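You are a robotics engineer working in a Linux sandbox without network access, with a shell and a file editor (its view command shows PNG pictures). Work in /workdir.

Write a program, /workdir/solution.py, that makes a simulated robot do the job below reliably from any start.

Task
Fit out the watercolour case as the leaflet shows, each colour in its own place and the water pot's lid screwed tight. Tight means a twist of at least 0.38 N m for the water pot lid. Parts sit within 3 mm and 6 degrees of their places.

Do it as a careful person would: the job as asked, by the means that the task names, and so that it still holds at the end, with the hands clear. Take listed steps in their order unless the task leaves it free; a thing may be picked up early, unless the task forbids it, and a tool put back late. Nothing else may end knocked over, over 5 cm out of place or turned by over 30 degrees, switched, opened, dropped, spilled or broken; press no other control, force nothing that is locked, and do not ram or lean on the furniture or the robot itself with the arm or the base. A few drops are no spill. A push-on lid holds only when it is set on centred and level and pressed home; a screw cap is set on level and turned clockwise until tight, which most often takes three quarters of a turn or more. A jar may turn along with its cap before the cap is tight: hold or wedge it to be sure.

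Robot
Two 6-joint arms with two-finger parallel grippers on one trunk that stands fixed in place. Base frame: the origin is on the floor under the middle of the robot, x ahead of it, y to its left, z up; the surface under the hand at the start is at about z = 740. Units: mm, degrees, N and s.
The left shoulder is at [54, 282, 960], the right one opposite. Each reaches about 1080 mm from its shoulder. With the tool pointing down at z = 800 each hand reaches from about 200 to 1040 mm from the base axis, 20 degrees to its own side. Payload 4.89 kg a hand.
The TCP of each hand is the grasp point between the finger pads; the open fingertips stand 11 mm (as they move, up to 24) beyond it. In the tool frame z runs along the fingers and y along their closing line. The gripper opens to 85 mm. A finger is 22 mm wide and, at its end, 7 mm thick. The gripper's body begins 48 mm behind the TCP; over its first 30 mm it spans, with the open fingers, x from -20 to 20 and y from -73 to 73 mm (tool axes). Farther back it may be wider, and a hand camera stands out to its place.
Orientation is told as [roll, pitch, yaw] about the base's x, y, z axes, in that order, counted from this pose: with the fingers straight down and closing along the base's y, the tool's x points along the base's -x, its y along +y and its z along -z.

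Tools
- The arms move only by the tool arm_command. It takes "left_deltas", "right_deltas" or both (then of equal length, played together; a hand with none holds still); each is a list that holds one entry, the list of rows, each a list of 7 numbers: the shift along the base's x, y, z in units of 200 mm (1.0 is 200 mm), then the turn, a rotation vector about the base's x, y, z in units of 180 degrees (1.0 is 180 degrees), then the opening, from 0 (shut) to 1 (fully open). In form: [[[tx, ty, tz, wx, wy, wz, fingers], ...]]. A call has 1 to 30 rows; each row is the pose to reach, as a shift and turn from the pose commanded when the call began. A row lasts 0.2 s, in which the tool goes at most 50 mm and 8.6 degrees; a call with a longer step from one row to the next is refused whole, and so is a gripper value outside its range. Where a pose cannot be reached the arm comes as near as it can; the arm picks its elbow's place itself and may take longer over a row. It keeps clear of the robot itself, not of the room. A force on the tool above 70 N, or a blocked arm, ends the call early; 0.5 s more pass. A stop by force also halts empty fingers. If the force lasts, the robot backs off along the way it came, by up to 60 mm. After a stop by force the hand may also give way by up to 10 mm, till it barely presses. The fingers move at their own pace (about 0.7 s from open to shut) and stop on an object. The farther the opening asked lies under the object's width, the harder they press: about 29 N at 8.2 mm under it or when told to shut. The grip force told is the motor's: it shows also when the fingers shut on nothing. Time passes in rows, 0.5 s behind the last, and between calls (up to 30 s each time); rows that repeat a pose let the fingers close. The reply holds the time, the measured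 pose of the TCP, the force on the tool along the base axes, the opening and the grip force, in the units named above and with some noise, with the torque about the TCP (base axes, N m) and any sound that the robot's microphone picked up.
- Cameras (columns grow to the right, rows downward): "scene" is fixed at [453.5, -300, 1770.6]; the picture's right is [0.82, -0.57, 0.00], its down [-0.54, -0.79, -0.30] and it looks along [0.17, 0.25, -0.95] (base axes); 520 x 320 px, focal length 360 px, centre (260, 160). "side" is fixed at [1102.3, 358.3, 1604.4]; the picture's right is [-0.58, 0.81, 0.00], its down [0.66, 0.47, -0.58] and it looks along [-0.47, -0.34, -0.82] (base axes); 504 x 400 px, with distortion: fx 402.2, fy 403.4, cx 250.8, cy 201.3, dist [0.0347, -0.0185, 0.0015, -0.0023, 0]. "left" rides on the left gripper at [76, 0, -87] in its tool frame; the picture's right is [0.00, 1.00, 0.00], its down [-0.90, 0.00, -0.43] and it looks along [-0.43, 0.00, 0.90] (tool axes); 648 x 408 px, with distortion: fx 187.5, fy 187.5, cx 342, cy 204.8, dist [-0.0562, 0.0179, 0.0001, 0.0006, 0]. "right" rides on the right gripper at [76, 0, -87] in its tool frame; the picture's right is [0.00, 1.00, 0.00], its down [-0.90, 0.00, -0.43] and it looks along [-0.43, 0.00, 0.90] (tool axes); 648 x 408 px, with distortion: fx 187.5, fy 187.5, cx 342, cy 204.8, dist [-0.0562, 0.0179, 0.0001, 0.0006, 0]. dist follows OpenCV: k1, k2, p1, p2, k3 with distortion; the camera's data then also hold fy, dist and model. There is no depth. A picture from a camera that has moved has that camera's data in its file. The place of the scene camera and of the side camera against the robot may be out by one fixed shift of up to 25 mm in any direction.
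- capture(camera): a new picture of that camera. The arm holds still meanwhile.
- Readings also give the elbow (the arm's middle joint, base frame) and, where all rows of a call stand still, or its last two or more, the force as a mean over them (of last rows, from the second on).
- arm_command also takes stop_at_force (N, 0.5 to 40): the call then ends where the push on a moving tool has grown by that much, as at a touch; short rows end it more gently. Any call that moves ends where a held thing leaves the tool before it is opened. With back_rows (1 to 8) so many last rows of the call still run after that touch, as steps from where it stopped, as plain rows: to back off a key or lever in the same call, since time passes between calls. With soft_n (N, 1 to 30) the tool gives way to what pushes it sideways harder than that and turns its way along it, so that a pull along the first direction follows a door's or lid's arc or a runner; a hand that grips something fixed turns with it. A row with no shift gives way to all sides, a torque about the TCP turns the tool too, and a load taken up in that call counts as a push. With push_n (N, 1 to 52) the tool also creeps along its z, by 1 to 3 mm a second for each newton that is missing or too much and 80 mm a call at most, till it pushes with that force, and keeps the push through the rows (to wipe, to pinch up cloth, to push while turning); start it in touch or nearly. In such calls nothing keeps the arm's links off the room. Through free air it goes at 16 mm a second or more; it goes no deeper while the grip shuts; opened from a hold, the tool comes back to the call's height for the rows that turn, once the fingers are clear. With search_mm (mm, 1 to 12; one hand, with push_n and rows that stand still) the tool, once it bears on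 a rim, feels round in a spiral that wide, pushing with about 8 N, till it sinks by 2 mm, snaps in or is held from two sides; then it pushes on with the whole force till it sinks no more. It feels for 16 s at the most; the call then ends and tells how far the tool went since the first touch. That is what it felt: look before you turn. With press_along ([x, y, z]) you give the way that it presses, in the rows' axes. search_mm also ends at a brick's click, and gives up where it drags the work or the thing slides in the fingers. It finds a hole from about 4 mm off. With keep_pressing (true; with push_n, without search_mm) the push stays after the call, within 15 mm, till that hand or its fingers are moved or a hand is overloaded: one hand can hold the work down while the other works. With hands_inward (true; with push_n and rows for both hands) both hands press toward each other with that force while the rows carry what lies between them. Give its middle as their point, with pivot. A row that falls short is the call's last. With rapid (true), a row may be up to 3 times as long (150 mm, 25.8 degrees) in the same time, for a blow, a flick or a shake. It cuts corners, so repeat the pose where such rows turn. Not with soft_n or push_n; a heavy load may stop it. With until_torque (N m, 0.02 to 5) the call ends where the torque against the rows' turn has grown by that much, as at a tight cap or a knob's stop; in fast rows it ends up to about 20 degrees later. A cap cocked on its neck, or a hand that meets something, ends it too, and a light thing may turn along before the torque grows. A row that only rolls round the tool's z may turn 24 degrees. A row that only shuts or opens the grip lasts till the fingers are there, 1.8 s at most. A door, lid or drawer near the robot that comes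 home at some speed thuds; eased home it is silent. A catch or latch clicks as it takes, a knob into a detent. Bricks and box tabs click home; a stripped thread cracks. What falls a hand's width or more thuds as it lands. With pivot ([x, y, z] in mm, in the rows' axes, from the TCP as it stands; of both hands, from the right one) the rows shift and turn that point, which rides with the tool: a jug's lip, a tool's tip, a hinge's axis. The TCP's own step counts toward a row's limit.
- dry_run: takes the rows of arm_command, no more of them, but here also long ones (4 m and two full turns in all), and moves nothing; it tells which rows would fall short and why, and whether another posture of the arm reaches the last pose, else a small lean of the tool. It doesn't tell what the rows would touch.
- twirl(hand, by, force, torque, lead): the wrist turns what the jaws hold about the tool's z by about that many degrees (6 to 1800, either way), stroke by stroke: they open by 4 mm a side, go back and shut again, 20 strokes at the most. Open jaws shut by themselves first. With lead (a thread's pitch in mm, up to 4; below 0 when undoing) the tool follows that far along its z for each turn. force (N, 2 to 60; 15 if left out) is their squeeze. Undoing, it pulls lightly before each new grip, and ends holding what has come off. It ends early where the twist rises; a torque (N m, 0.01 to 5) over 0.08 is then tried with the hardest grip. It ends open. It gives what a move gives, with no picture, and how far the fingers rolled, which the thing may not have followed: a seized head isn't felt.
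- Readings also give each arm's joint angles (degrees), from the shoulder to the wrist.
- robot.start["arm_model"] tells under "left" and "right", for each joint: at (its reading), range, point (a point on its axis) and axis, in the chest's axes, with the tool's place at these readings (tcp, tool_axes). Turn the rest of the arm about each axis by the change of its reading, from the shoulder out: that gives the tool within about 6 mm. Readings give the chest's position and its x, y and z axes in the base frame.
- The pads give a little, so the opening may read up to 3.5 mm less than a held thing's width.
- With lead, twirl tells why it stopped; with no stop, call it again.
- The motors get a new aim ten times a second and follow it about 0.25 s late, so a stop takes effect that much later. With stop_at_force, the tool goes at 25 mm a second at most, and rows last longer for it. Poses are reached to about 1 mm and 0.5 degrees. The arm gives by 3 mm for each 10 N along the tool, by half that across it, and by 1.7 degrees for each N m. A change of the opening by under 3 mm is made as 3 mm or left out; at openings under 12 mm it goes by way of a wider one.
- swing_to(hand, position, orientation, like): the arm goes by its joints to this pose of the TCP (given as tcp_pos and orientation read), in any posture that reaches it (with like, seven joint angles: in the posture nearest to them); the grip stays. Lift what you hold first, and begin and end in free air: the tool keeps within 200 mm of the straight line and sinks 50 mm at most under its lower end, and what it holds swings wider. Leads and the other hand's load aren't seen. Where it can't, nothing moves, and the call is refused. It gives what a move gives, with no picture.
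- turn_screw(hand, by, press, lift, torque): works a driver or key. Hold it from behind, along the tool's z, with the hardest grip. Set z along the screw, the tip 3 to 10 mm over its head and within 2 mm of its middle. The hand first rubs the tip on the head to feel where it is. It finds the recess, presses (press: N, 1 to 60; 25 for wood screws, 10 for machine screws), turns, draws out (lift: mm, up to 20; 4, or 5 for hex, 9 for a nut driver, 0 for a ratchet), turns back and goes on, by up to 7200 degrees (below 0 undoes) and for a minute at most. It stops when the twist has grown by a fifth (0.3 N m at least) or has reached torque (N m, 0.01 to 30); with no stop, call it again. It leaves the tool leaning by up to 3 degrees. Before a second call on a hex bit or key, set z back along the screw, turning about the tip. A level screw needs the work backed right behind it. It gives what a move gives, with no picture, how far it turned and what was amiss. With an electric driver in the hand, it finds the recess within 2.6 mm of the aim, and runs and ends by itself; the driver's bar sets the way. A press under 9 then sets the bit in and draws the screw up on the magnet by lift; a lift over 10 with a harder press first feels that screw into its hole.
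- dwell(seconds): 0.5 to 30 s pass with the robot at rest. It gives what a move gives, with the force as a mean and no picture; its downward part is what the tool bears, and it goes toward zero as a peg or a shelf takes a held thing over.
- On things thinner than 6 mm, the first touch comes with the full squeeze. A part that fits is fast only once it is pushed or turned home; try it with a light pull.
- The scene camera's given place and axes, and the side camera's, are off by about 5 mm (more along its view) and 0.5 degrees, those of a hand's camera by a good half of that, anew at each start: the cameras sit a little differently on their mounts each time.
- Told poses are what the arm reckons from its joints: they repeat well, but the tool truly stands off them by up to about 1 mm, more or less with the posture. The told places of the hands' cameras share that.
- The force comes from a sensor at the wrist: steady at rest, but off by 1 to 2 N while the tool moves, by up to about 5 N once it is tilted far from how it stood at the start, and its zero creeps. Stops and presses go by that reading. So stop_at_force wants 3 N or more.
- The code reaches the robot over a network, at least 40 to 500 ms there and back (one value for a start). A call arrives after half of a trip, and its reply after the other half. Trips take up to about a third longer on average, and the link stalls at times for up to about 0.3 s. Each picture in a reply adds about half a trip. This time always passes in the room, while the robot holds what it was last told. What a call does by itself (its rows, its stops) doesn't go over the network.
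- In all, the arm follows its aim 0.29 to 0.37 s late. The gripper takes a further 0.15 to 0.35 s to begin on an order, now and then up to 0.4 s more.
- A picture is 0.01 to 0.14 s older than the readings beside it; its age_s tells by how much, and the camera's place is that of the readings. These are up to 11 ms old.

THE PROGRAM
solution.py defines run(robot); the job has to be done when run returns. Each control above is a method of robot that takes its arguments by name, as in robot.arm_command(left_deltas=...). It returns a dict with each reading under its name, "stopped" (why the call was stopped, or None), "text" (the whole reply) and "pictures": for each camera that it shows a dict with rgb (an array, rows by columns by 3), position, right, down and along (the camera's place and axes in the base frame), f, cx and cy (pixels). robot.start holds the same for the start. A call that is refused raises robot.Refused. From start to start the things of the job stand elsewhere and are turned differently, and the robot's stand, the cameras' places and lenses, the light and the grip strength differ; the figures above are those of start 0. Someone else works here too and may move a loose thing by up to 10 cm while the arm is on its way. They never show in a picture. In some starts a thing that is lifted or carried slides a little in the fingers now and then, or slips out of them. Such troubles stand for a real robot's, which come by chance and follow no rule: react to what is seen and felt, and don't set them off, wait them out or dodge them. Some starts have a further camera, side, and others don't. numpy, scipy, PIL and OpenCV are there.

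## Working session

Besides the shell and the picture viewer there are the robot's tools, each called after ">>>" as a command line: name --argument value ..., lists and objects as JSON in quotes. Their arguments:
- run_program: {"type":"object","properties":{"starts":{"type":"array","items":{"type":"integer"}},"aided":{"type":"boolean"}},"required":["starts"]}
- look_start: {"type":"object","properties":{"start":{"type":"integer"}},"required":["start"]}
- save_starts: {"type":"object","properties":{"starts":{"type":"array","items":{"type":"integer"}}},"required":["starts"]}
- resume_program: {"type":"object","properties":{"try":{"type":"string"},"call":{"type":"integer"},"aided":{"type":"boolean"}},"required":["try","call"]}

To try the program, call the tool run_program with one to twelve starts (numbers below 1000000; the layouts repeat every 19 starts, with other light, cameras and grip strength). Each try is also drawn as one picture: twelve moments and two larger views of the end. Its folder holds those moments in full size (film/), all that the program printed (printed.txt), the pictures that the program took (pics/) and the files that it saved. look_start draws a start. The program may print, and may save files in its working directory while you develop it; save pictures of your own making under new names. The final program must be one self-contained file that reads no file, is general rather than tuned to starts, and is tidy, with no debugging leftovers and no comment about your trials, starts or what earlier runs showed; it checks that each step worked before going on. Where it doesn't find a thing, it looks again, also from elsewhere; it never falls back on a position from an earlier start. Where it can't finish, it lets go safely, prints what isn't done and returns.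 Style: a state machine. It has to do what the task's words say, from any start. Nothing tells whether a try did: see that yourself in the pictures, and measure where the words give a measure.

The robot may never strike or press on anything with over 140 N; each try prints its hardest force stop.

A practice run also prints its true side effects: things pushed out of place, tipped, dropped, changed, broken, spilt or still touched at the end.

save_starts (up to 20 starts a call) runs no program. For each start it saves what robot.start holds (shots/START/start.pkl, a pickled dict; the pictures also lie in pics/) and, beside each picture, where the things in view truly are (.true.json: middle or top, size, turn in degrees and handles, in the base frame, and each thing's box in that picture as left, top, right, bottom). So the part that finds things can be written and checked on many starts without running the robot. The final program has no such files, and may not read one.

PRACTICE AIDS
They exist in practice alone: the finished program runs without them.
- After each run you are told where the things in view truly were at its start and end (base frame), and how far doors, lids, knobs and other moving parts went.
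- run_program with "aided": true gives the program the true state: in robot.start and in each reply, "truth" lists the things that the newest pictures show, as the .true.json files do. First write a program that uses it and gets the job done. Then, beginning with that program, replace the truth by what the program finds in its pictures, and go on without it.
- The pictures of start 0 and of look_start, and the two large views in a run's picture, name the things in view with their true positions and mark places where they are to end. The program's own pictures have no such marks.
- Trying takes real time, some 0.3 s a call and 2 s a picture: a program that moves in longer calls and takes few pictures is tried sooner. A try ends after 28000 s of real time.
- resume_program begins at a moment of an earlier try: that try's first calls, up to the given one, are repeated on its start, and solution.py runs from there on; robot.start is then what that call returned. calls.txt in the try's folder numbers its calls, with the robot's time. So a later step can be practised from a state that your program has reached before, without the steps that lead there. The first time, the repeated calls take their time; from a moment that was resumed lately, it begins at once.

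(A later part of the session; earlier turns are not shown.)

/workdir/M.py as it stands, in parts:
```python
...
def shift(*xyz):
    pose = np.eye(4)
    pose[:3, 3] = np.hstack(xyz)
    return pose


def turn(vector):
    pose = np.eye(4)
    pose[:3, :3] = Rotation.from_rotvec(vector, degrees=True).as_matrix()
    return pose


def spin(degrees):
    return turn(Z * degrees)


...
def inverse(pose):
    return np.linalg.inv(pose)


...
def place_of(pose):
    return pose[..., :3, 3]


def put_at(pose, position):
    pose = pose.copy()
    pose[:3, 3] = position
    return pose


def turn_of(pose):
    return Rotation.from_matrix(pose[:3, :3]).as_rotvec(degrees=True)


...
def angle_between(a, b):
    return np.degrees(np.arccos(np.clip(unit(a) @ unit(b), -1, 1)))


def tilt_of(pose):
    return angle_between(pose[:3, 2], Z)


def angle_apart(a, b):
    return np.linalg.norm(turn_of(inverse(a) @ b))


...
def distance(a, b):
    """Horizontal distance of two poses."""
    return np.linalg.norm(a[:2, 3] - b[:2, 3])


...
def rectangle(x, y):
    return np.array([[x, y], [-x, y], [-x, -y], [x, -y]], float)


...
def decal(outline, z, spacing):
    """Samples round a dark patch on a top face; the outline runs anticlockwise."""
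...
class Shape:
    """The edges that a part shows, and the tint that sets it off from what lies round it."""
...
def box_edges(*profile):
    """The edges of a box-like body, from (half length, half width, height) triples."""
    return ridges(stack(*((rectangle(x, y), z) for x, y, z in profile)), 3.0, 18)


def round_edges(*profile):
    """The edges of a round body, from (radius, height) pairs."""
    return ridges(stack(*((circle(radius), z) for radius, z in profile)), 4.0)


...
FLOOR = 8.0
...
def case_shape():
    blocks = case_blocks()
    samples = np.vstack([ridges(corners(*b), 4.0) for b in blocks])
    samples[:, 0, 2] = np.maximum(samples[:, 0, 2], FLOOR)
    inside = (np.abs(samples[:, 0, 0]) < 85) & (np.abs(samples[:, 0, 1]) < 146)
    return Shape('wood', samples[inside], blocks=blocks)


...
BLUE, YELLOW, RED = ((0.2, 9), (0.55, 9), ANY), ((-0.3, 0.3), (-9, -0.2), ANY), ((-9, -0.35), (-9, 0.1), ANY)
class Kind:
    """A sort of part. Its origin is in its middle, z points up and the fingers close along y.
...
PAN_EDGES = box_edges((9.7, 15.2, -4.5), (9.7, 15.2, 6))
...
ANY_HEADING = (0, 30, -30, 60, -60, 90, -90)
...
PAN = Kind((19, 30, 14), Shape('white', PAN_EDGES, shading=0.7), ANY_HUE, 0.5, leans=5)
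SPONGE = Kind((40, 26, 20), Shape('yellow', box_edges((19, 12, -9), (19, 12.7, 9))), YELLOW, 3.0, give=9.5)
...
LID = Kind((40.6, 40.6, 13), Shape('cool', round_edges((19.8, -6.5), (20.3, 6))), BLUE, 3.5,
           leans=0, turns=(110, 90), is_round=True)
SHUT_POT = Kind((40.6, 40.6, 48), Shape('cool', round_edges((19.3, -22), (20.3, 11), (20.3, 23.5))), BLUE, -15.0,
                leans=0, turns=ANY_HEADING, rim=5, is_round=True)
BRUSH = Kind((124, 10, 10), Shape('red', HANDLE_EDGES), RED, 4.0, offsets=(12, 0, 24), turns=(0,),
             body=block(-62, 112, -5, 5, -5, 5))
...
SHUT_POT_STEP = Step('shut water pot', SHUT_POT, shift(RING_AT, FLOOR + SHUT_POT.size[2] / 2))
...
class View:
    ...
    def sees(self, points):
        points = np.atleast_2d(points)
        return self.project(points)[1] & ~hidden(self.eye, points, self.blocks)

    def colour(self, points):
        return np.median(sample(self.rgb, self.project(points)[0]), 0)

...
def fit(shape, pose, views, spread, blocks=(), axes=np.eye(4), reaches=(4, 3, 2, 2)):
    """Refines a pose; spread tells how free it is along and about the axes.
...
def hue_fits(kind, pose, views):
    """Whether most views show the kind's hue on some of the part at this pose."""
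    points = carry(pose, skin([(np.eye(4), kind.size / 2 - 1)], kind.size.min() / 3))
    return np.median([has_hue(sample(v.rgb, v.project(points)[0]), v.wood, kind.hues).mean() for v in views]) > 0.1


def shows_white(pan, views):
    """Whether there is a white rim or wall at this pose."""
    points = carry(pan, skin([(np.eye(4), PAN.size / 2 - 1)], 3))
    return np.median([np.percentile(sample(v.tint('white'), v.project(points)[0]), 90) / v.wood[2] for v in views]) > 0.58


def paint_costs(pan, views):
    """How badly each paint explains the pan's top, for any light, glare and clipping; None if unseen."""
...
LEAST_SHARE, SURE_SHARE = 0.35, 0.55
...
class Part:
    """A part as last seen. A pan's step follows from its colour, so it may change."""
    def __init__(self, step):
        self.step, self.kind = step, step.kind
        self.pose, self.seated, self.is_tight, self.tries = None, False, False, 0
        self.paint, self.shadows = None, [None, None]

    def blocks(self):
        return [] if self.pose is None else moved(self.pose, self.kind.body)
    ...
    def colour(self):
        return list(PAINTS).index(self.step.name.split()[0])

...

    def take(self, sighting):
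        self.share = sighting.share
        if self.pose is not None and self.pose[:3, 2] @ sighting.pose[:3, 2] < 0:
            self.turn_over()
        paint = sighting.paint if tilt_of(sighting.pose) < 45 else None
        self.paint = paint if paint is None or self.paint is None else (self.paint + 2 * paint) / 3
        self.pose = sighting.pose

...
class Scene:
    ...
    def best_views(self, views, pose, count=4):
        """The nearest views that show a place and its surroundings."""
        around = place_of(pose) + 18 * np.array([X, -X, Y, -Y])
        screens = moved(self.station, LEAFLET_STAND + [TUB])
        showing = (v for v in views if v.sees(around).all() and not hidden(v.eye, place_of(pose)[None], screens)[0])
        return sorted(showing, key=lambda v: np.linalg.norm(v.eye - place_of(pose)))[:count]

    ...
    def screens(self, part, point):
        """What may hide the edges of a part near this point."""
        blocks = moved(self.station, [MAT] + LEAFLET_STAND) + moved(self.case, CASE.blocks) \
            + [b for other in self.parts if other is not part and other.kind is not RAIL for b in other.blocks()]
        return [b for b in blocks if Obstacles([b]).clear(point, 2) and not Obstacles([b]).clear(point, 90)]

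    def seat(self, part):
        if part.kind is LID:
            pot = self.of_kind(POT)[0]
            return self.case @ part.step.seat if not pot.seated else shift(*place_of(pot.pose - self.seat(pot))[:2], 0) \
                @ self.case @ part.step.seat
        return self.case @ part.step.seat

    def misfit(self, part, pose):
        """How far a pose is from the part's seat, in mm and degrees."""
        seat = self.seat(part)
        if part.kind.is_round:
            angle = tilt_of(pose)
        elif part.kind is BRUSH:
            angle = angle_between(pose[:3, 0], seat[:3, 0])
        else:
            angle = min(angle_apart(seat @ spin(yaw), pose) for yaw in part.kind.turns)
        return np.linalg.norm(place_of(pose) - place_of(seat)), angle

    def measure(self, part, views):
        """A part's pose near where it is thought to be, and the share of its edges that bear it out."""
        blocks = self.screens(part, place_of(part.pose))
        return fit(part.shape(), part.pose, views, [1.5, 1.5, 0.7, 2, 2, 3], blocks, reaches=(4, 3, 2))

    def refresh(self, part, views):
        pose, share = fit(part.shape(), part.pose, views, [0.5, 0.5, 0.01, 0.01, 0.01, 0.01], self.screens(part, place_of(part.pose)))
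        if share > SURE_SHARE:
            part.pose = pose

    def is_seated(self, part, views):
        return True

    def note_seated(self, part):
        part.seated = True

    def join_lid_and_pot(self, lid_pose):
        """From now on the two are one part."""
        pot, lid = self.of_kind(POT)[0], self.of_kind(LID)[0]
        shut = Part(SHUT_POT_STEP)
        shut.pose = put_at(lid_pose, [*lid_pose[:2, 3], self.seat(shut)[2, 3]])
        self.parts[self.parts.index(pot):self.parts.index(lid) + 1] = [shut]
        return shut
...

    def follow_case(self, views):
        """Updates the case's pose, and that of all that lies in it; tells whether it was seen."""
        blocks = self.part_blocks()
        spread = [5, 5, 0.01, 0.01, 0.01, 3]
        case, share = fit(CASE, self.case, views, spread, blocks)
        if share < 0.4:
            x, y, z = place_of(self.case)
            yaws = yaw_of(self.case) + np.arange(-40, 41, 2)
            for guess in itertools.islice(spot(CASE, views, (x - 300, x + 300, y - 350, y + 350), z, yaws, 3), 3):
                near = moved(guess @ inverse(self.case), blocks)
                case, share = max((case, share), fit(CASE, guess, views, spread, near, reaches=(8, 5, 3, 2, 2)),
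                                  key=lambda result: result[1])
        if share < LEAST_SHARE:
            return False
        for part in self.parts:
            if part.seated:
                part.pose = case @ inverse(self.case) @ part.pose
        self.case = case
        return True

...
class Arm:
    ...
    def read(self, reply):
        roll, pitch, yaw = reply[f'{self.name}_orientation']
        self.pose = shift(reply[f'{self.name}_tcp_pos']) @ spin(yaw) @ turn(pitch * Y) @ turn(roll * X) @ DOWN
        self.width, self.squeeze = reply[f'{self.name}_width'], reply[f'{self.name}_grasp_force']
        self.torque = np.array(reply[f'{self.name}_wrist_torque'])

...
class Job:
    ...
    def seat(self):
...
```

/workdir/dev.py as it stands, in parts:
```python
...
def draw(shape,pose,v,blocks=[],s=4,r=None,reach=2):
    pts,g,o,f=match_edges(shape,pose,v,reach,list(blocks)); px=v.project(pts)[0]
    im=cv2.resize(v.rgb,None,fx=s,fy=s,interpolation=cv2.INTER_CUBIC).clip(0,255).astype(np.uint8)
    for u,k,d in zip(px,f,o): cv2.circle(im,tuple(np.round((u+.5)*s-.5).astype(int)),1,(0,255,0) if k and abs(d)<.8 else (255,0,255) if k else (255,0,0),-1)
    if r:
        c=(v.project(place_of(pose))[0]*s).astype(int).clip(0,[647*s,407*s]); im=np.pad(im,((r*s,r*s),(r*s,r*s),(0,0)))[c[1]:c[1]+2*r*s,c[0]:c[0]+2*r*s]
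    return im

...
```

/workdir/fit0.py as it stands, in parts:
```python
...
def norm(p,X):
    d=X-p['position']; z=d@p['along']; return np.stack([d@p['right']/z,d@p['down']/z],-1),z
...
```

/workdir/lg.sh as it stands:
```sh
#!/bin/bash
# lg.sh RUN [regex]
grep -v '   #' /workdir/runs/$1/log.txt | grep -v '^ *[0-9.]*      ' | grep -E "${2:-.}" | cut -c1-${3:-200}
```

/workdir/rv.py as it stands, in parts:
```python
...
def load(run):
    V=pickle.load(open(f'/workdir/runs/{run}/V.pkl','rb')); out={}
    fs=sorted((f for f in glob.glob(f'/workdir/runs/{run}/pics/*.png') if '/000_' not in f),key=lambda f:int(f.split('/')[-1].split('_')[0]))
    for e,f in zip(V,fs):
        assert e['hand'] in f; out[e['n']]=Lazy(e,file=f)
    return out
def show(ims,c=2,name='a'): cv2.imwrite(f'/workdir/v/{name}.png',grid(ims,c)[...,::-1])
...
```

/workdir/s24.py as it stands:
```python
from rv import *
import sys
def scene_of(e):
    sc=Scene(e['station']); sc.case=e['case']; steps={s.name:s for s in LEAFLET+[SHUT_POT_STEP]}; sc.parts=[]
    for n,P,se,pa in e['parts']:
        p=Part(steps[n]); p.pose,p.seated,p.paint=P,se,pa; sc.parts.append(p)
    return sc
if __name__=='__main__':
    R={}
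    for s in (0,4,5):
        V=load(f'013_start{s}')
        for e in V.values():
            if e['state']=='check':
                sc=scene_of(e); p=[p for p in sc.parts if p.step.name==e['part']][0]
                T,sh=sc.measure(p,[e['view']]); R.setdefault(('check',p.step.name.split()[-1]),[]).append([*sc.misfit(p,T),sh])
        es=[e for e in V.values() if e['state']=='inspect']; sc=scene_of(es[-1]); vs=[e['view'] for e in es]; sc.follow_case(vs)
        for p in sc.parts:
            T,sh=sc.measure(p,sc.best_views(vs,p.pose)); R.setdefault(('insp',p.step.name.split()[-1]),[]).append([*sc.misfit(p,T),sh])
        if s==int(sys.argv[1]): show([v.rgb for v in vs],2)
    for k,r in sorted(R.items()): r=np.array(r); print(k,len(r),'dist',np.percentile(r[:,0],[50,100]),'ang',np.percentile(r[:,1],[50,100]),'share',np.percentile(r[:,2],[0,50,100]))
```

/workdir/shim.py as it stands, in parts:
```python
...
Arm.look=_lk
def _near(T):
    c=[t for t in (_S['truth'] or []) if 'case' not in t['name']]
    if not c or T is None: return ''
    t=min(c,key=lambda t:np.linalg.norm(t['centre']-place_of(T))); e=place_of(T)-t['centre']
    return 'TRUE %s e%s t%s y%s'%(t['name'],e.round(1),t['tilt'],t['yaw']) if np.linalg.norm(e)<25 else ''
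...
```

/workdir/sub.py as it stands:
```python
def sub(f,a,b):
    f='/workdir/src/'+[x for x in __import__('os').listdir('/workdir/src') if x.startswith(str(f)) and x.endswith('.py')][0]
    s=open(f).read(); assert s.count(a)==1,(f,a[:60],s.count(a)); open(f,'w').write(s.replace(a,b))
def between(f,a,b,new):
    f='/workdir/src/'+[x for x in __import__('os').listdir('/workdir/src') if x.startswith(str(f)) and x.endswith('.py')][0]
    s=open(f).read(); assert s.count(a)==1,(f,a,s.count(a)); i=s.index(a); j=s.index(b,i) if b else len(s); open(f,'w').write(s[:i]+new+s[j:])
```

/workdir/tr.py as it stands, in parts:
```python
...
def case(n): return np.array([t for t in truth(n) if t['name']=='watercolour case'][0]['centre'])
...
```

View /workdir/v/a.png

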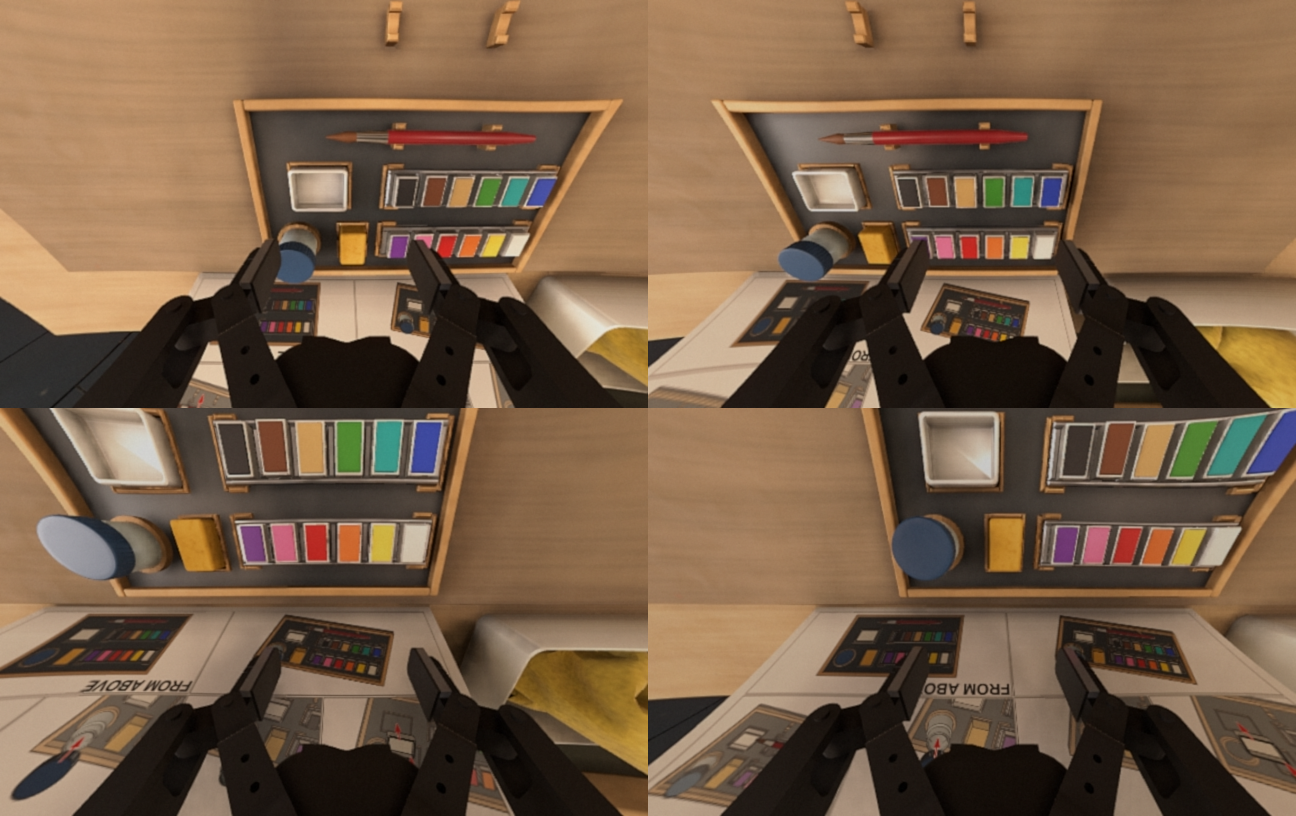

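```bash
cd /workdir && for s in 0 4 5; do echo == $s; ./lg.sh 013_start$s 'height|held' 60 | tail -8 | cut -c8- | tr '\n' ';'; echo; done; awk '/clamp_pot/{f=1} /check shut/{f=0} f' runs/013_start0/log.txt | cut -c8-190 | sed "s/{'stop_at_force': 4}/FEEL/; s/{'push_n': 8}/PUSH/; s/{'until_torque': 0.15}/UT/; s/  */ /g; s/, / /g" | cut -c1-125 | awk 'NR<16||NR>36'
```

```text
== 0
  held [ 0.2 -0.   0. ] [ 0. -0. -0.]  unslid  case (;  height 0.1;  held [0. 0. 0.] [-0.  0.  0.]  unslid  case (765.9 ;  height -0.1;  held [ 0.1 -0.1  0. ] [-0.  0. -0.]  unslid  case (;  height 2.9;  held [-0.  -0.3 -0. ] [ 0.   0.  -0.1]  unslid  cas;  height 0.3;
== 4
  held [ 0.1 -0.1  0. ] [-0. -0.  0.]  unslid  case (;  height 1.6;  held [-0.1  0.1 -0. ] [ 0. -0.  0.]  unslid  case (;  height -1.1;  held [ 1.  -0.6  2.8] [-0.1 -5.2 -0. ]  unslid  cas;  height -0.7;  held [-0.   0.3 -0. ] [-0.   0.   0.1]  unslid  cas;  height 0.5;
== 5
  held [0. 0. 0.] [-0. -0.  0.]  unslid  case (713.8 ;  height 3.9;  held [0.1 0.  0. ] [-0.  0. -0.]  unslid  case (713;  height -0.9;  held [-1.  -0.2  4.2] [-0.  -2.6 -0. ]  unslid  cas;  height -2.9;  held [-0.  -0.1 -0. ] [0.  0.  0.1]  unslid  case (;  height 0.6;
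clamp_pot shut water pot cpu21
 #437 r 19 o31 [808.4 -250.8 886.5] [-0.3 0.3 47.3] F [0.7 0.5 -0.7] T [-0.05 0.11 -0.02] w 40.7 24.9 
 #438 r 11 o31 [806.8 -290.8 891.5] [-0.2 0.1 124.8] F [0.7 0.5 -1.0] T [-0.04 0.12 -0.02] w 40.7 25.0 
 #439 l 19 o56 [729.4 -214.1 890.3] [-0.9 -65.0 -44.1] F [-0.1 0.1 -0.6] T [-0.07 -0.14 0.05] w 56.2 0.1 
 #440 l 26 {'stop_at_force': 6} o56 [793.6 -278.5 848.1] [-0.9 -65.0 -44.1] F [0.7 -0.1 -0.6] T [-0.08 -0.1 -0.02] w 56.2 0.1
 #441 l 2 o0 [793.7 -278.3 847.9] [-0.9 -65.0 -44.1] F [0.9 0.7 -0.9] T [-0.09 -0.14 0.03] w 37.4 29.1 
tighten shut water pot cpu21
 #442 r 2 o50 [806.5 -290.9 891.2] [-0.1 0.1 124.8] F [0.7 0.0 -0.9] T [0.03 0.1 -0.01] w 50.0 0.0 
 #443 r 6 o50 [806.4 -290.9 893.2] [0.0 0.1 160.1] F [0.6 0.2 -0.5] T [-0.01 0.1 -0.01] w 50.0 0.1 
 #444 r 2 o0 [806.3 -291.0 893.3] [0.0 0.1 160.1] F [0.4 -0.1 -0.3] T [0.0 0.11 -0.01] w 40.7 28.7 
 #445 r 16 UT o0 [806.7 -291.0 893.4] [0.0 0.3 89.9] F [0.3 -0.6 -0.8] T [-0.09 0.12 0.03] w 40.7 28.8 
 #446 r 2 o50 [806.7 -291.0 893.3] [0.0 0.3 89.9] F [0.7 0.5 -0.9] T [-0.05 0.12 -0.01] w 50.0 0.0 
 #447 r 10 o50 [806.1 -290.4 893.4] [0.1 0.3 160.0] F [0.6 0.6 -0.5] T [-0.05 0.1 -0.02] w 50.0 0.2 
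 #448 r 2 o0 [806.2 -290.6 893.6] [0.2 0.3 160.0] F [-0.5 -1.1 -0.2] T [-0.07 0.15 -0.02] w 40.7 29.2 
 #449 r 16 UT o0 [806.4 -290.5 893.1] [0.1 0.4 90.1] F [1.6 0.8 -0.2] T [-0.06 0.14 0.0] w 40.7 28.5 
 #471 r 10 o50 [807.0 -290.4 892.1] [0.1 0.2 160.0] F [0.9 0.3 -0.9] T [-0.03 0.16 0.0] w 50.4 0.0 
 #472 r 2 o0 [806.9 -290.8 892.3] [0.1 0.2 160.0] F [0.6 -0.2 -0.3] T [-0.04 0.16 0.0] w 40.7 28.3 
 #473 r 16 UT o0 [806.8 -291.1 892.2] [0.2 0.4 133.6] F [1.0 0.3 -0.8] T [0.0 0.12 -0.24] w 40.7 28.2 stopped in row 8 (right
 #474 r 2 o0 [806.7 -291.1 892.1] [0.2 0.4 132.6] F [0.5 -0.4 -1.3] T [0.0 0.14 0.22] w 40.7 28.6 
 #475 r 2 o0 [806.8 -291.2 892.1] [0.3 0.4 130.5] F [0.6 0.0 -1.1] T [-0.07 0.11 0.26] w 40.7 28.4 
 #476 r 2 o0 [806.8 -291.4 892.2] [0.3 0.4 128.9] F [0.7 0.1 -0.9] T [-0.07 0.06 0.31] w 40.7 28.3 
 #477 r 2 o0 [806.9 -291.4 892.1] [0.4 0.5 126.9] F [1.0 -0.3 -0.9] T [-0.02 0.08 0.34] w 40.7 28.5 
 #478 r 2 o0 [807.0 -291.7 892.1] [0.3 0.5 124.8] F [1.1 -0.4 -0.9] T [-0.06 0.12 0.38] w 40.7 28.1 
 #479 r 2 o0 [806.8 -291.4 892.2] [0.4 0.6 123.1] F [2.2 -0.4 -0.8] T [-0.09 0.09 0.43] w 40.7 28.5 
 #480 r 2 o0 [806.9 -291.6 892.1] [0.3 0.7 121.1] F [1.7 -0.4 -0.6] T [-0.07 0.12 0.45] w 40.7 28.2 
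 #481 r 2 o0 [806.6 -291.5 892.2] [0.0 0.7 118.8] F [2.3 -0.7 -0.6] T [-0.22 0.22 0.51] w 40.7 28.4 
 #482 r 2 o0 [806.5 -291.6 892.1] [0.2 0.8 117.0] F [2.9 -1.2 -0.8] T [-0.15 0.06 0.53] w 40.7 28.4 
 #483 r 2 o0 [807.1 -291.5 892.2] [0.2 0.5 115.1] F [0.8 -1.3 -0.8] T [-0.11 0.09 0.56] w 40.7 28.1 
hand_back shut water pot cpu21
 #484 r 2 o50 [806.8 -291.3 892.1] [0.2 0.6 114.1] F [0.6 0.3 -0.4] T [-0.01 0.11 -0.02] w 50.4 0.1 
 #485 r 3 o50 [806.8 -291.4 892.3] [0.0 0.1 125.6] F [0.6 0.0 -0.6] T [0.04 0.11 -0.02] w 50.4 0.0 
 #486 r 2 o0 [807.0 -291.3 892.5] [-0.1 0.1 125.6] F [0.8 0.3 -0.4] T [0.02 0.13 -0.03] w 40.7 28.9 
 #487 l 2 o56 [793.6 -278.1 847.9] [-0.6 -64.9 -44.7] F [0.0 -0.2 -0.9] T [-0.09 -0.16 0.05] w 55.4 0.2 
 #488 l 10 o56 [729.9 -214.1 890.2] [-0.6 -65.0 -44.7] F [0.0 -0.6 -1.1] T [-0.08 -0.16 0.09] w 55.4 0.0 
 #489 l 19 o56 [479.8 519.9 1050.7] [-0.2 0.0 -0.2] F [-0.3 -0.9 0.1] T [0.14 -0.08 -0.03] w 55.4 0.0 
bring shut water pot cpu21
 #490 r 19 o0 [810.4 -174.8 844.7] [-0.1 0.1 0.6] F [0.5 0.8 -0.3] T [-0.1 0.1 -0.01] w 40.7 28.8 
 #491 pic right
 held [ 0.1 -0.1 0. ] [-0. 0. -0.] unslid case (765.8 -60.3 749.1|t0.0 y-0.1)
seat shut water pot cpu21
 #492 r 2 o0 [810.7 -174.9 837.7] [-0.1 0.1 0.7] F [0.4 0.4 -0.5] T [-0.04 0.08 0.0] w 40.7 28.7 
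 #493 r 14 FEEL o0 [811.6 -174.3 822.4] [-0.2 -0.1 0.7] F [0.7 0.2 0.4] T [-0.03 -0.02 0.0] w 40.7 28.9 stopped in row 13 (ri
 height 2.9
 #494 r 3 {'push_n': 8 'search_mm': 4} o0 [813.5 -176.1 820.0] [1.1 0.5 2.8] F [-4.5 10.3 6.4] T [0.45 0.27 0.08] w 40.7 28.3
 #495 r 1 o0 [813.8 -176.4 820.1] [1.2 0.6 2.7] F [-4.7 10.3 2.6] T [0.51 0.27 0.02] w 40.7 29.2 
 #496 r 2 o48 [813.7 -176.2 820.2] [1.2 0.6 2.7] F [0.4 0.7 -0.6] T [-0.08 0.06 0.0] w 47.5 0.0 
 #497 r 6 o48 [815.6 -180.7 863.5] [0.2 0.1 2.2] F [0.8 0.3 -0.8] T [-0.02 0.14 -0.02] w 47.5 0.1 
```

```bash
cd /workdir && cat > s25.py <<'E'
from s24 import *
R={};EM={};OFF={}
for s in (0,4,5):
    V=load(f'013_start{s}'); fin=scene_of([e for e in V.values() if e['state']=='inspect'][-1])
    def rec(tag,sc,p,vs):
        T,sh=sc.measure(p,vs); c=paint_costs(T,vs) if p.kind is PAN else None
        R.setdefault((tag,p.step.name.split()[-1]),[]).append([*place_of(T-sc.seat(p)),sh,(c[p.colour()]-c.min()) if c is not None else 1-hue_fits(p.kind,T,vs)])
        # pretend the seat lies elsewhere: what is measured of a part that is 4 mm high/off or tilted
        P=p.pose
        for nm,M in (('up4',shift(0,0,-4)@P),('x4',shift(4,0,0)@P),('y4',shift(0,4,0)@P),('tilt',shift(0,0,-2.5)@P@turn(12*Y))):
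            p.pose=M; T,sh=sc.measure(p,vs); d=np.linalg.norm(place_of(T-M)); a=angle_between(T[:3,2],M[:3,2])
            OFF.setdefault((tag,nm),[]).append(sh<.3 or d>3 or a>6)
        p.pose=P
    for e in V.values():
        if e['state']=='check':
            sc=scene_of(e); i=[p.step.name for p in sc.parts].index(e['part']); p=sc.parts[i]; rec('check',sc,p,[e['view']])
            for q in sc.parts[i+1:i+2]:
                if q.kind in (LID,BRUSH): continue
                q.pose=sc.seat(q)
                if e['view'].sees(place_of(q.pose)).all():
                    T,sh=sc.measure(q,[e['view']]); c=paint_costs(T,[e['view']]) if q.kind is PAN else None
                    EM.setdefault(q.step.name,[]).append([sh,(c[q.colour()]-c.min()) if c is not None else 1-hue_fits(q.kind,T,[e['view']]),shows_white(T,[e['view']])])
    es=[e for e in V.values() if e['state']=='inspect']; sc=scene_of(es[-1]); vs=[e['view'] for e in es]; sc.follow_case(vs)
    for p in sc.parts: rec('insp',sc,p,sc.best_views(vs,p.pose))
for k,r in sorted(R.items()): r=np.array(r); print(k,'mean',r[:,:3].mean(0),'sd',r[:,:3].std(0),'colour',np.sort(r[:,4])[-4:])
print({k:round(np.mean(v),2) for k,v in OFF.items()})
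for k,r in EM.items(): print('empty',k,np.round(r,2).tolist())
E
OMP_NUM_THREADS=1 python s25.py
```

```text
('check', 'brush') mean [0.24 0.15 0.02] sd [0.22 0.5  0.01] colour [0. 0. 0.]
('check', 'dish') mean [ 0.25 -0.28 -0.56] sd [0.31 0.5  0.06] colour [0. 0. 0.]
('check', 'pan') mean [ 0.06  0.68 -0.02] sd [0.85 0.75 0.11] colour [0.   0.   0.15 0.19]
('check', 'pot') mean [-0.91 -0.2  -0.09] sd [0.55 0.34 0.25] colour [0. 0. 0. 0.]
('check', 'rail') mean [ 0.04 -0.14 -0.26] sd [0.54 0.38 0.16] colour [0. 0. 0. 0.]
('check', 'sponge') mean [ 0.11 -0.64  0.32] sd [0.4  0.56 0.07] colour [0. 0. 0.]
('insp', 'brush') mean [ 0.07 -0.19  0.66] sd [0.3  0.29 0.07] colour [0. 0. 0.]
('insp', 'dish') mean [ 0.22 -0.16 -0.94] sd [0.21 0.37 0.1 ] colour [0. 0. 0.]
('insp', 'pan') mean [-0.11  0.12 -1.39] sd [0.5  0.72 0.34] colour [0.   0.16 0.16 0.19]
('insp', 'pot') mean [-0.    1.09 -1.19] sd [0.27 0.46 0.47] colour [0. 0. 0.]
('insp', 'rail') mean [ 0.03  0.26 -0.21] sd [0.35 0.71 0.62] colour [0. 0. 0. 0.]
('insp', 'sponge') mean [ 0.12 -0.28  0.15] sd [0.21 0.67 0.63] colour [0. 0. 0.]
{('check', 'up4'): np.float64(0.02), ('check', 'x4'): np.float64(0.33), ('check', 'y4'): np.float64(0.39), ('check', 'tilt'): np.float64(0.07), ('insp', 'up4'): np.float64(0.02), ('insp', 'x4'): np.float64(0.37), ('insp', 'y4'): np.float64(0.44), ('insp', 'tilt'): np.float64(0.5)}
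empty front rail [[0.0, 0.0, 0.0], [0.0, 0.0, 0.0], [0.0, 0.0, 1.0]]
empty yellow pan [[0.36, 1.27, 1.0], [0.45, 2.14, 1.0], [0.16, 0.94, 1.0]]
empty orange pan [[0.35, 1.88, 1.0], [0.28, 1.38, 1.0], [0.47, 0.58, 1.0]]
empty red pan [[0.4, 1.28, 1.0], [0.34, 0.87, 1.0], [0.4, 0.65, 1.0]]
empty pink pan [[0.35, 0.66, 1.0], [0.35, 0.52, 1.0], [0.45, 1.21, 1.0]]
empty purple pan [[0.37, 0.61, 1.0], [0.41, 0.19, 1.0], [0.4, 1.22, 1.0]]
empty blue pan [[0.27, 1.62, 1.0]]
empty teal pan [[0.29, 1.34, 1.0], [0.34, 1.53, 1.0], [0.48, 1.76, 1.0]]
empty green pan [[0.32, 1.04, 1.0], [0.45, 1.17, 1.0], [0.43, 1.25, 1.0]]
empty beige pan [[0.33, 0.97, 1.0], [0.47, 1.36, 1.0], [0.39, 0.46, 1.0]]
empty brown pan [[0.34, 0.42, 1.0], [0.39, 0.3, 1.0], [0.34, 0.95, 1.0]]
empty black pan [[0.47, 0.0, 1.0], [0.29, 0.0, 1.0], [0.32, 0.0, 1.0]]
empty dish [[0.62, 1.0, 1.0], [0.63, 1.0, 0.0], [0.52, 1.0, 0.0]]
empty water pot [[0.14, 0.0, 1.0], [0.17, 0.0, 0.0], [0.17, 0.0, 0.0]]
empty white pan [[0.5, 1.04, 1.0]]
```

```bash
cd /workdir && cat > s26.py <<'E'
from s24 import *
TOP=PAN_EDGES[PAN_EDGES[:,0,2]>5.9]
def mk(z0,painted):
    e=box_edges((9.7,15.2,z0),(9.7,15.2,6))
    if z0>4: e=e[e[:,0,2]>5.9]
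    return Shape('white',e,[decal(rectangle(7.8,13.3),6.2,3.0)]*painted,shading=.7)
def measure(sc,p,vs,shape):
    blocks=sc.screens(p,place_of(p.pose)); free=3 if len(vs)>1 else .3
    fits=[fit(shape,shift(d)@p.pose,vs,[3,3,free,free*2,free*2,5],blocks,reaches=(4,3,2,2)) for d in 3.5*np.array([0*X,X,-X,Y,-Y,Z])]
    return max(fits,key=lambda f:f[1]*(1.1 if f is fits[0] else 1))
for z0 in (-4.5,-2,2):
  R={};EM={};OFF={}; SH=[mk(z0,0),mk(z0,1)]
  def shp(p): return SH[int(p.step.name!='white pan')] if p.kind is PAN else p.kind.shape
  for s in (0,4,5):
    V=load(f'013_start{s}')
    def rec(tag,sc,p,vs):
        if z0!=2 and p.kind is not PAN: return
        nm=p.step.name.split()[-1] if p.step.name!='white pan' else 'white'
        T,sh=measure(sc,p,vs,shp(p))
        R.setdefault((tag,nm),[]).append([*place_of(T-sc.seat(p)),sh,*sc.misfit(p,T)])
        P=p.pose
        for k,M in (('up4',shift(0,0,-4)@P),('x4',shift(4,0,0)@P),('y4',shift(0,4,0)@P),('tilt',shift(0,0,-2.5)@P@turn(12*Y))):
            p.pose=M; T,sh=measure(sc,p,vs,shp(p)); d=np.linalg.norm(place_of(T-M)); a=angle_between(T[:3,2],M[:3,2])
            OFF.setdefault((tag,nm),[]).append(sh<.4 or d>3 or a>6)
        p.pose=P
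    for e in V.values():
        if e['state']=='check':
            sc=scene_of(e); i=[p.step.name for p in sc.parts].index(e['part']); p=sc.parts[i]; rec('check',sc,p,[e['view']])
            for q in sc.parts[i+1:i+2]:
                q.pose=sc.seat(q)
                if q.kind is PAN and e['view'].sees(place_of(q.pose)).all():
                    T,sh=measure(sc,q,[e['view']],shp(q)); EM.setdefault(0,[]).append(sh*(sc.misfit(q,T)[0]<3))
    es=[e for e in V.values() if e['state']=='inspect']; sc=scene_of(es[-1]); vs=[e['view'] for e in es]; sc.follow_case(vs)
    for p in sc.parts: rec('insp',sc,p,sc.best_views(vs,p.pose))
  print('z0',z0,'empty',np.sort(EM[0])[-6:])
  for k,r in sorted(R.items()): r=np.array(r); print(k,'mean',r[:,:3].mean(0).round(1),'sd',r[:,:3].std(0).round(1),'share',np.percentile(r[:,3],[0,50]),'max',r[:,4:].max(0).round(1),'caught',np.reshape(OFF[k],(-1,4)).mean(0))
E
time OMP_NUM_THREADS=1 python s26.py
```

```text
z0 -4.5 empty [0.37 0.38 0.39 0.44 0.45 0.45]
('check', 'pan') mean [-0.   1.   0.5] sd [0.8 1.  1.3] share [0.5  0.63] max [4.7 1.2] caught [0.48 0.7  0.73 0.09]
('check', 'white') mean [-0.1  2.  -0. ] sd [1.2 2.3 0. ] share [0.44 0.49] max [5.4 1. ] caught [0.67 0.67 0.33 0.33]
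('insp', 'pan') mean [-0.1  0.3 -1.6] sd [0.4 0.7 0.4] share [0.6 0.7] max [2.8 5.1] caught [0.09 1.   0.94 1.  ]
('insp', 'white') mean [ 0.1  0.5 -2.4] sd [0.6 0.8 0.4] share [0.61 0.63] max [3.  5.4] caught [0.33 1.   0.67 0.67]
z0 -2 empty [0.37 0.39 0.45 0.45 0.45 0.46]
('check', 'pan') mean [-0.   1.   0.6] sd [1.  1.2 1.3] share [0.47 0.62] max [5.  1.3] caught [0.55 0.76 0.85 0.24]
('check', 'white') mean [-0.2 -2.1  1.2] sd [1.2 1.8 1.6] share [0.47 0.64] max [4.9 0.8] caught [0.67 1.   1.   0.33]
('insp', 'pan') mean [-0.   0.3 -1.5] sd [0.4 0.7 0.4] share [0.59 0.71] max [ 2.6 13.3] caught [0.12 1.   0.94 0.97]
('insp', 'white') mean [ 0.1  0.5 -2.4] sd [0.5 0.8 0.2] share [0.64 0.64] max [3.  3.3] caught [0.   1.   0.67 0.33]
z0 2 empty [0.43 0.47 0.49 0.51 0.51 0.54]
('check', 'brush') mean [ 0.2  0.2 -0. ] sd [0.2 0.5 0. ] share [0.87 0.88] max [0.7 0.4] caught [0. 1. 1. 0.]
('check', 'dish') mean [ 0.3 -0.4 -0.1] sd [0.3 0.5 0. ] share [0.63 0.73] max [1.3 0.5] caught [0.33 1.   1.   0.  ]
('check', 'pan') mean [-0.   0.8  0.3] sd [1.  1.1 1. ] share [0.48 0.6 ] max [5.9 1.3] caught [0.52 0.94 0.79 0.27]
('check', 'pot') mean [-1.3 -0.3 -0. ] sd [0.8 0.5 0. ] share [0.59 0.76] max [2.4 0.4] caught [0.5 1.  1.  0.5]
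('check', 'rail') mean [ 0.  -0.2 -0.1] sd [0.5 0.4 0.1] share [0.64 0.8 ] max [1.4 0.7] caught [1.   1.   1.   0.33]
('check', 'sponge') mean [-0.4 -0.6  1.2] sd [1.3 0.5 1.6] share [0.5  0.66] max [4.2 1.5] caught [0.67 0.67 1.   1.  ]
('check', 'white') mean [ 1.  -0.2 -0. ] sd [1.2 0.6 0. ] share [0.47 0.5 ] max [2.4 1.6] caught [0.67 0.33 1.   0.  ]
('insp', 'brush') mean [ 0.  -0.1  1. ] sd [0.3 0.4 0.1] share [0.89 0.89] max [1.2 1.7] caught [1. 1. 1. 1.]
('insp', 'dish') mean [ 0.3 -0.2 -1.1] sd [0.2 0.4 0.1] share [0.8 0.8] max [1.5 1.2] caught [0.33 1.   1.   1.  ]
('insp', 'pan') mean [-0.1  0.3 -1.4] sd [0.5 0.7 0.5] share [0.61 0.73] max [ 2.6 13.3] caught [0.21 1.   0.94 1.  ]
('insp', 'pot') mean [ 0.3 -0.1 -4.1] sd [0.4 0.5 0.1] share [0.55 0.57] max [4.3 1.3] caught [0. 1. 1. 1.]
('insp', 'rail') mean [ 0.1  0.3 -0.5] sd [0.4 0.7 1.2] share [0.65 0.69] max [2.5 5.6] caught [0.67 1.   0.67 1.  ]
('insp', 'sponge') mean [-0.3  0.3  0.9] sd [0.5 0.8 1.6] share [0.59 0.62] max [3.1 9. ] caught [1. 1. 1. 1.]
('insp', 'white') mean [ 0.2  0.6 -2.4] sd [0.5 1.1 0.2] share [0.71 0.73] max [3.5 3.6] caught [0.   1.   0.67 0.67]
real	1m5.228s
user	1m4.599s
sys	0m0.624s
```

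```bash
cd /workdir && python - <<'E'
from sub import *
sub(3,"    samples[:, 0, 2] = np.maximum(samples[:, 0, 2], FLOOR)\n","    samples[:, 0, 2] = np.maximum(samples[:, 0, 2], FLOOR) + 0.8\n")
sub(3,"""SHUT_POT = Kind((40.6, 40.6, 48), Shape('cool', round_edges((19.3, -22), (20.3, 11), (20.3, 23.5))), BLUE, -15.0,
                leans=0, turns=ANY_HEADING, rim=5, is_round=True)""",
"""SHUT_POT = Kind((40.6, 40.6, 45), Shape('cool', round_edges((19.3, -20.5), (20.3, 9.5), (20.3, 22))), BLUE, -15.0,
                leans=0, turns=ANY_HEADING, rim=4.0, is_round=True)""")
between(6,"    def seat(self, part):","    def follow_case(self, views):",'''    def seat(self, part):
        return self.case @ part.step.seat

    def fits_seat(self, part, pose):
        """Whether a pose is that of the part in its seat, rather than on or beside the seat's rim."""
        seat = self.seat(part)
        if part.kind.is_round:
            angle = tilt_of(pose)
        elif part.kind is BRUSH:
            angle = angle_between(pose[:3, 0], seat[:3, 0])
        else:
            angle = min(angle_apart(seat @ spin(yaw), pose) for yaw in part.kind.turns)
        return distance(pose, seat) < 3 and pose[2, 3] - seat[2, 3] < 2.5 and angle < 6

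    def is_seated(self, part, views):
        """Whether the views show the part in its seat, and no pose out of it explains them clearly better."""
        if not (views and self.fits_seat(part, part.pose)):
            return False
        shape, blocks = part.shape(), self.screens(part, place_of(part.pose))
        pose, share = fit(shape, part.pose, views, [1, 1, 0.1, 0.1, 0.1, 2], blocks, reaches=(4, 3, 2))
        if share < LEAST_SHARE or not part.looks_right(pose, views):
            return False
        rivals = [fit(shape, shift(way) @ part.pose, views, [3, 3, 3, 6, 6, 5], blocks)
                  for way in 3.5 * np.array([X, -X, Y, -Y, Z]) if len(views) > 1]
        pose, _ = max(rivals + [(pose, 1.2 * share)], key=lambda result: result[1])
        return self.fits_seat(part, pose)

    def join(self, lid):
        """Makes one part of the lid and the pot in its ring; gives it."""
        index, shut = self.parts.index(lid), Part(SHUT_POT_STEP)
        shut.pieces, self.parts[index - 1:index + 1] = self.parts[index - 1:index + 1], [shut]
        shut.pose = put_at(lid.pose, [*lid.pose[:2, 3], self.seat(shut)[2, 3]])
        return shut

    def split(self, shut):
        """Undoes a joining; gives the lid."""
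        index = self.parts.index(shut)
        self.parts[index:index + 1] = shut.pieces
        return shut.pieces[1]

    def refute(self, part):
        self.refuted.append((part.kind, part.pose))
        part.pose = None

''')
sub(6,'''    def take(self, sighting):
        self.share = sighting.share
''','''    def looks_right(self, pose, views):
        """Whether the views show this part's colour at a pose."""
        if self.kind is not PAN:
            return hue_fits(self.kind, pose, views)
        costs = paint_costs(pose, views)
        return costs is not None and costs[self.colour()] < costs.min() + 0.6

    def take(self, sighting):
''')
sub(6,"        self.paint, self.shadows = None, [None, None]\n\n    def blocks","        self.paint, self.shadows, self.pieces, self.misses = None, [None, None], [], []\n\n    def blocks")
s=open('shim.py').read()
s=s.replace("def _near(T):","_tk=Part.take\ndef _take(p,s): p.share=s.share; _tk(p,s)\nPart.take=_take\ndef _near(T):")
open('shim.py','w').write(s)
E
cat > s26.py <<'E'
from s24 import *
R={};EM={};OFF={}
def sc_of(e):
    sc=scene_of(e); D=shift(0,0,-.8); sc.case=D@sc.case; sc.station=D@sc.station
    for p in sc.parts:
        if p.pose is not None: p.pose=D@p.pose
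        if p.kind is SHUT_POT: p.pose=sc.seat(p)
    return sc
for s in (0,4,5):
    V=load(f'013_start{s}')
    def rec(tag,sc,p,vs):
        nm=p.step.name.split()[-1] if p.step.name!='white pan' else 'white'
        R.setdefault((tag,nm),[]).append(sc.is_seated(p,vs))
        P,st=p.pose,p.step
        for k,M in (('up4',shift(0,0,-4.5)@P),('x4',shift(4.5,0,0)@P),('y4',shift(0,4.5,0)@P),('tilt',shift(0,0,-2.5)@P@turn((12 if p.kind.size[0]<100 else 2)*Y))):
            p.pose=M; p.step=st._replace(seat=inverse(sc.case)@M@inverse(P)@sc.case@st.seat); OFF.setdefault((tag,nm),[]).append(not sc.is_seated(p,vs))
        p.pose,p.step=P,st
    for e in V.values():
        if e['state']=='check':
            sc=sc_of(e); i=[p.step.name for p in sc.parts].index(e['part']); p=sc.parts[i]; rec('check',sc,p,[e['view']])
            for q in sc.parts[i+1:i+2]:
                q.pose=sc.seat(q)
                if q.kind is not LID and e['view'].sees(place_of(q.pose)).all() and sc.is_seated(q,[e['view']]): print('empty passes',q.step.name)
    es=[e for e in V.values() if e['state']=='inspect']; sc=sc_of(es[-1]); vs=[e['view'] for e in es]; sc.follow_case(vs)
    for p in sc.parts: rec('insp',sc,p,sc.best_views(vs,p.pose))
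for k,r in sorted(R.items()): print(k,'pass',sum(r),len(r),'caught',np.reshape(OFF[k],(-1,4)).mean(0))
E
time OMP_NUM_THREADS=1 python s26.py
```

```text
empty passes black pan
empty passes purple pan
empty passes brown pan
empty passes orange pan
('check', 'brush') pass 3 3 caught [0. 1. 0. 0.]
('check', 'dish') pass 3 3 caught [0.   0.33 0.33 0.  ]
('check', 'pan') pass 33 33 caught [0.09 0.09 0.61 0.06]
('check', 'pot') pass 6 6 caught [0.   0.67 1.   1.  ]
('check', 'rail') pass 6 6 caught [0.5  0.   0.17 0.  ]
('check', 'sponge') pass 3 3 caught [0.67 0.   1.   0.67]
('check', 'white') pass 3 3 caught [0.33 0.   0.   0.33]
('insp', 'brush') pass 3 3 caught [1.   1.   1.   0.33]
('insp', 'dish') pass 3 3 caught [1. 1. 1. 1.]
('insp', 'pan') pass 32 33 caught [1.   1.   0.94 0.82]
('insp', 'pot') pass 3 3 caught [1. 1. 1. 1.]
('insp', 'rail') pass 6 6 caught [1.   1.   0.83 0.33]
('insp', 'sponge') pass 1 3 caught [1. 1. 1. 1.]
('insp', 'white') pass 3 3 caught [1.   1.   1.   0.33]
real	0m20.134s
user	0m19.716s
sys	0m0.307s
```

```bash
cd /workdir && cat > s27.py <<'E'
exec(open('s26.py').read().split('for s in (0,4,5)')[0])
ims=[]
for s in (0,4,5):
    V=load(f'013_start{s}')
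    es=[e for e in V.values() if e['state']=='inspect']; sc=sc_of(es[-1]); vs=[e['view'] for e in es]; sc.follow_case(vs)
    for p in sc.parts:
        views=sc.best_views(vs,p.pose)
        if p.kind is SPONGE or not sc.is_seated(p,views):
            shape,blocks=p.shape(),sc.screens(p,place_of(p.pose))
            pose,share=fit(shape,p.pose,views,[1,1,.1,.1,.1,2],blocks,reaches=(4,3,2))
            riv=max([fit(shape,shift(w)@p.pose,views,[3,3,3,6,6,5],blocks) for w in 3.5*np.array([X,-X,Y,-Y,Z])],key=lambda r:r[1])
            print(s,p.step.name,place_of(pose-p.pose),round(share,2),place_of(riv[0]-p.pose),turn_of(riv[0]@inverse(p.pose)),round(riv[1],2),paint_costs(pose,views) if p.kind is PAN else '')
            ims+=[draw(shape,pose,v,blocks,s=4,r=38) for v in (views*2)[:4]]
show(ims,4)
E
OMP_NUM_THREADS=1 python s27.py
```

```text
0 sponge [ 0.57 -0.79  0.03] 0.47 [-0.95  0.55  3.86] [ 6.73 -6.33 -0.38] 0.62 
4 orange pan [-1.72 -0.89 -0.05] 0.37 [-1.28 -0.62  8.68] [-1.17 -0.17 -0.14] 0.56 [3.75 2.4  0.58 2.06 3.35 4.1  4.52 4.51 4.04 2.75 1.94 3.79]
4 sponge [ 0.37 -1.1  -0.01] 0.65 [ 0.45 -0.94 -0.27] [1.73 0.25 1.55] 0.68 
5 sponge [0.02 0.16 0.02] 0.47 [-0.4   1.34  0.97] [ 6.66  1.37 -0.94] 0.6 
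```

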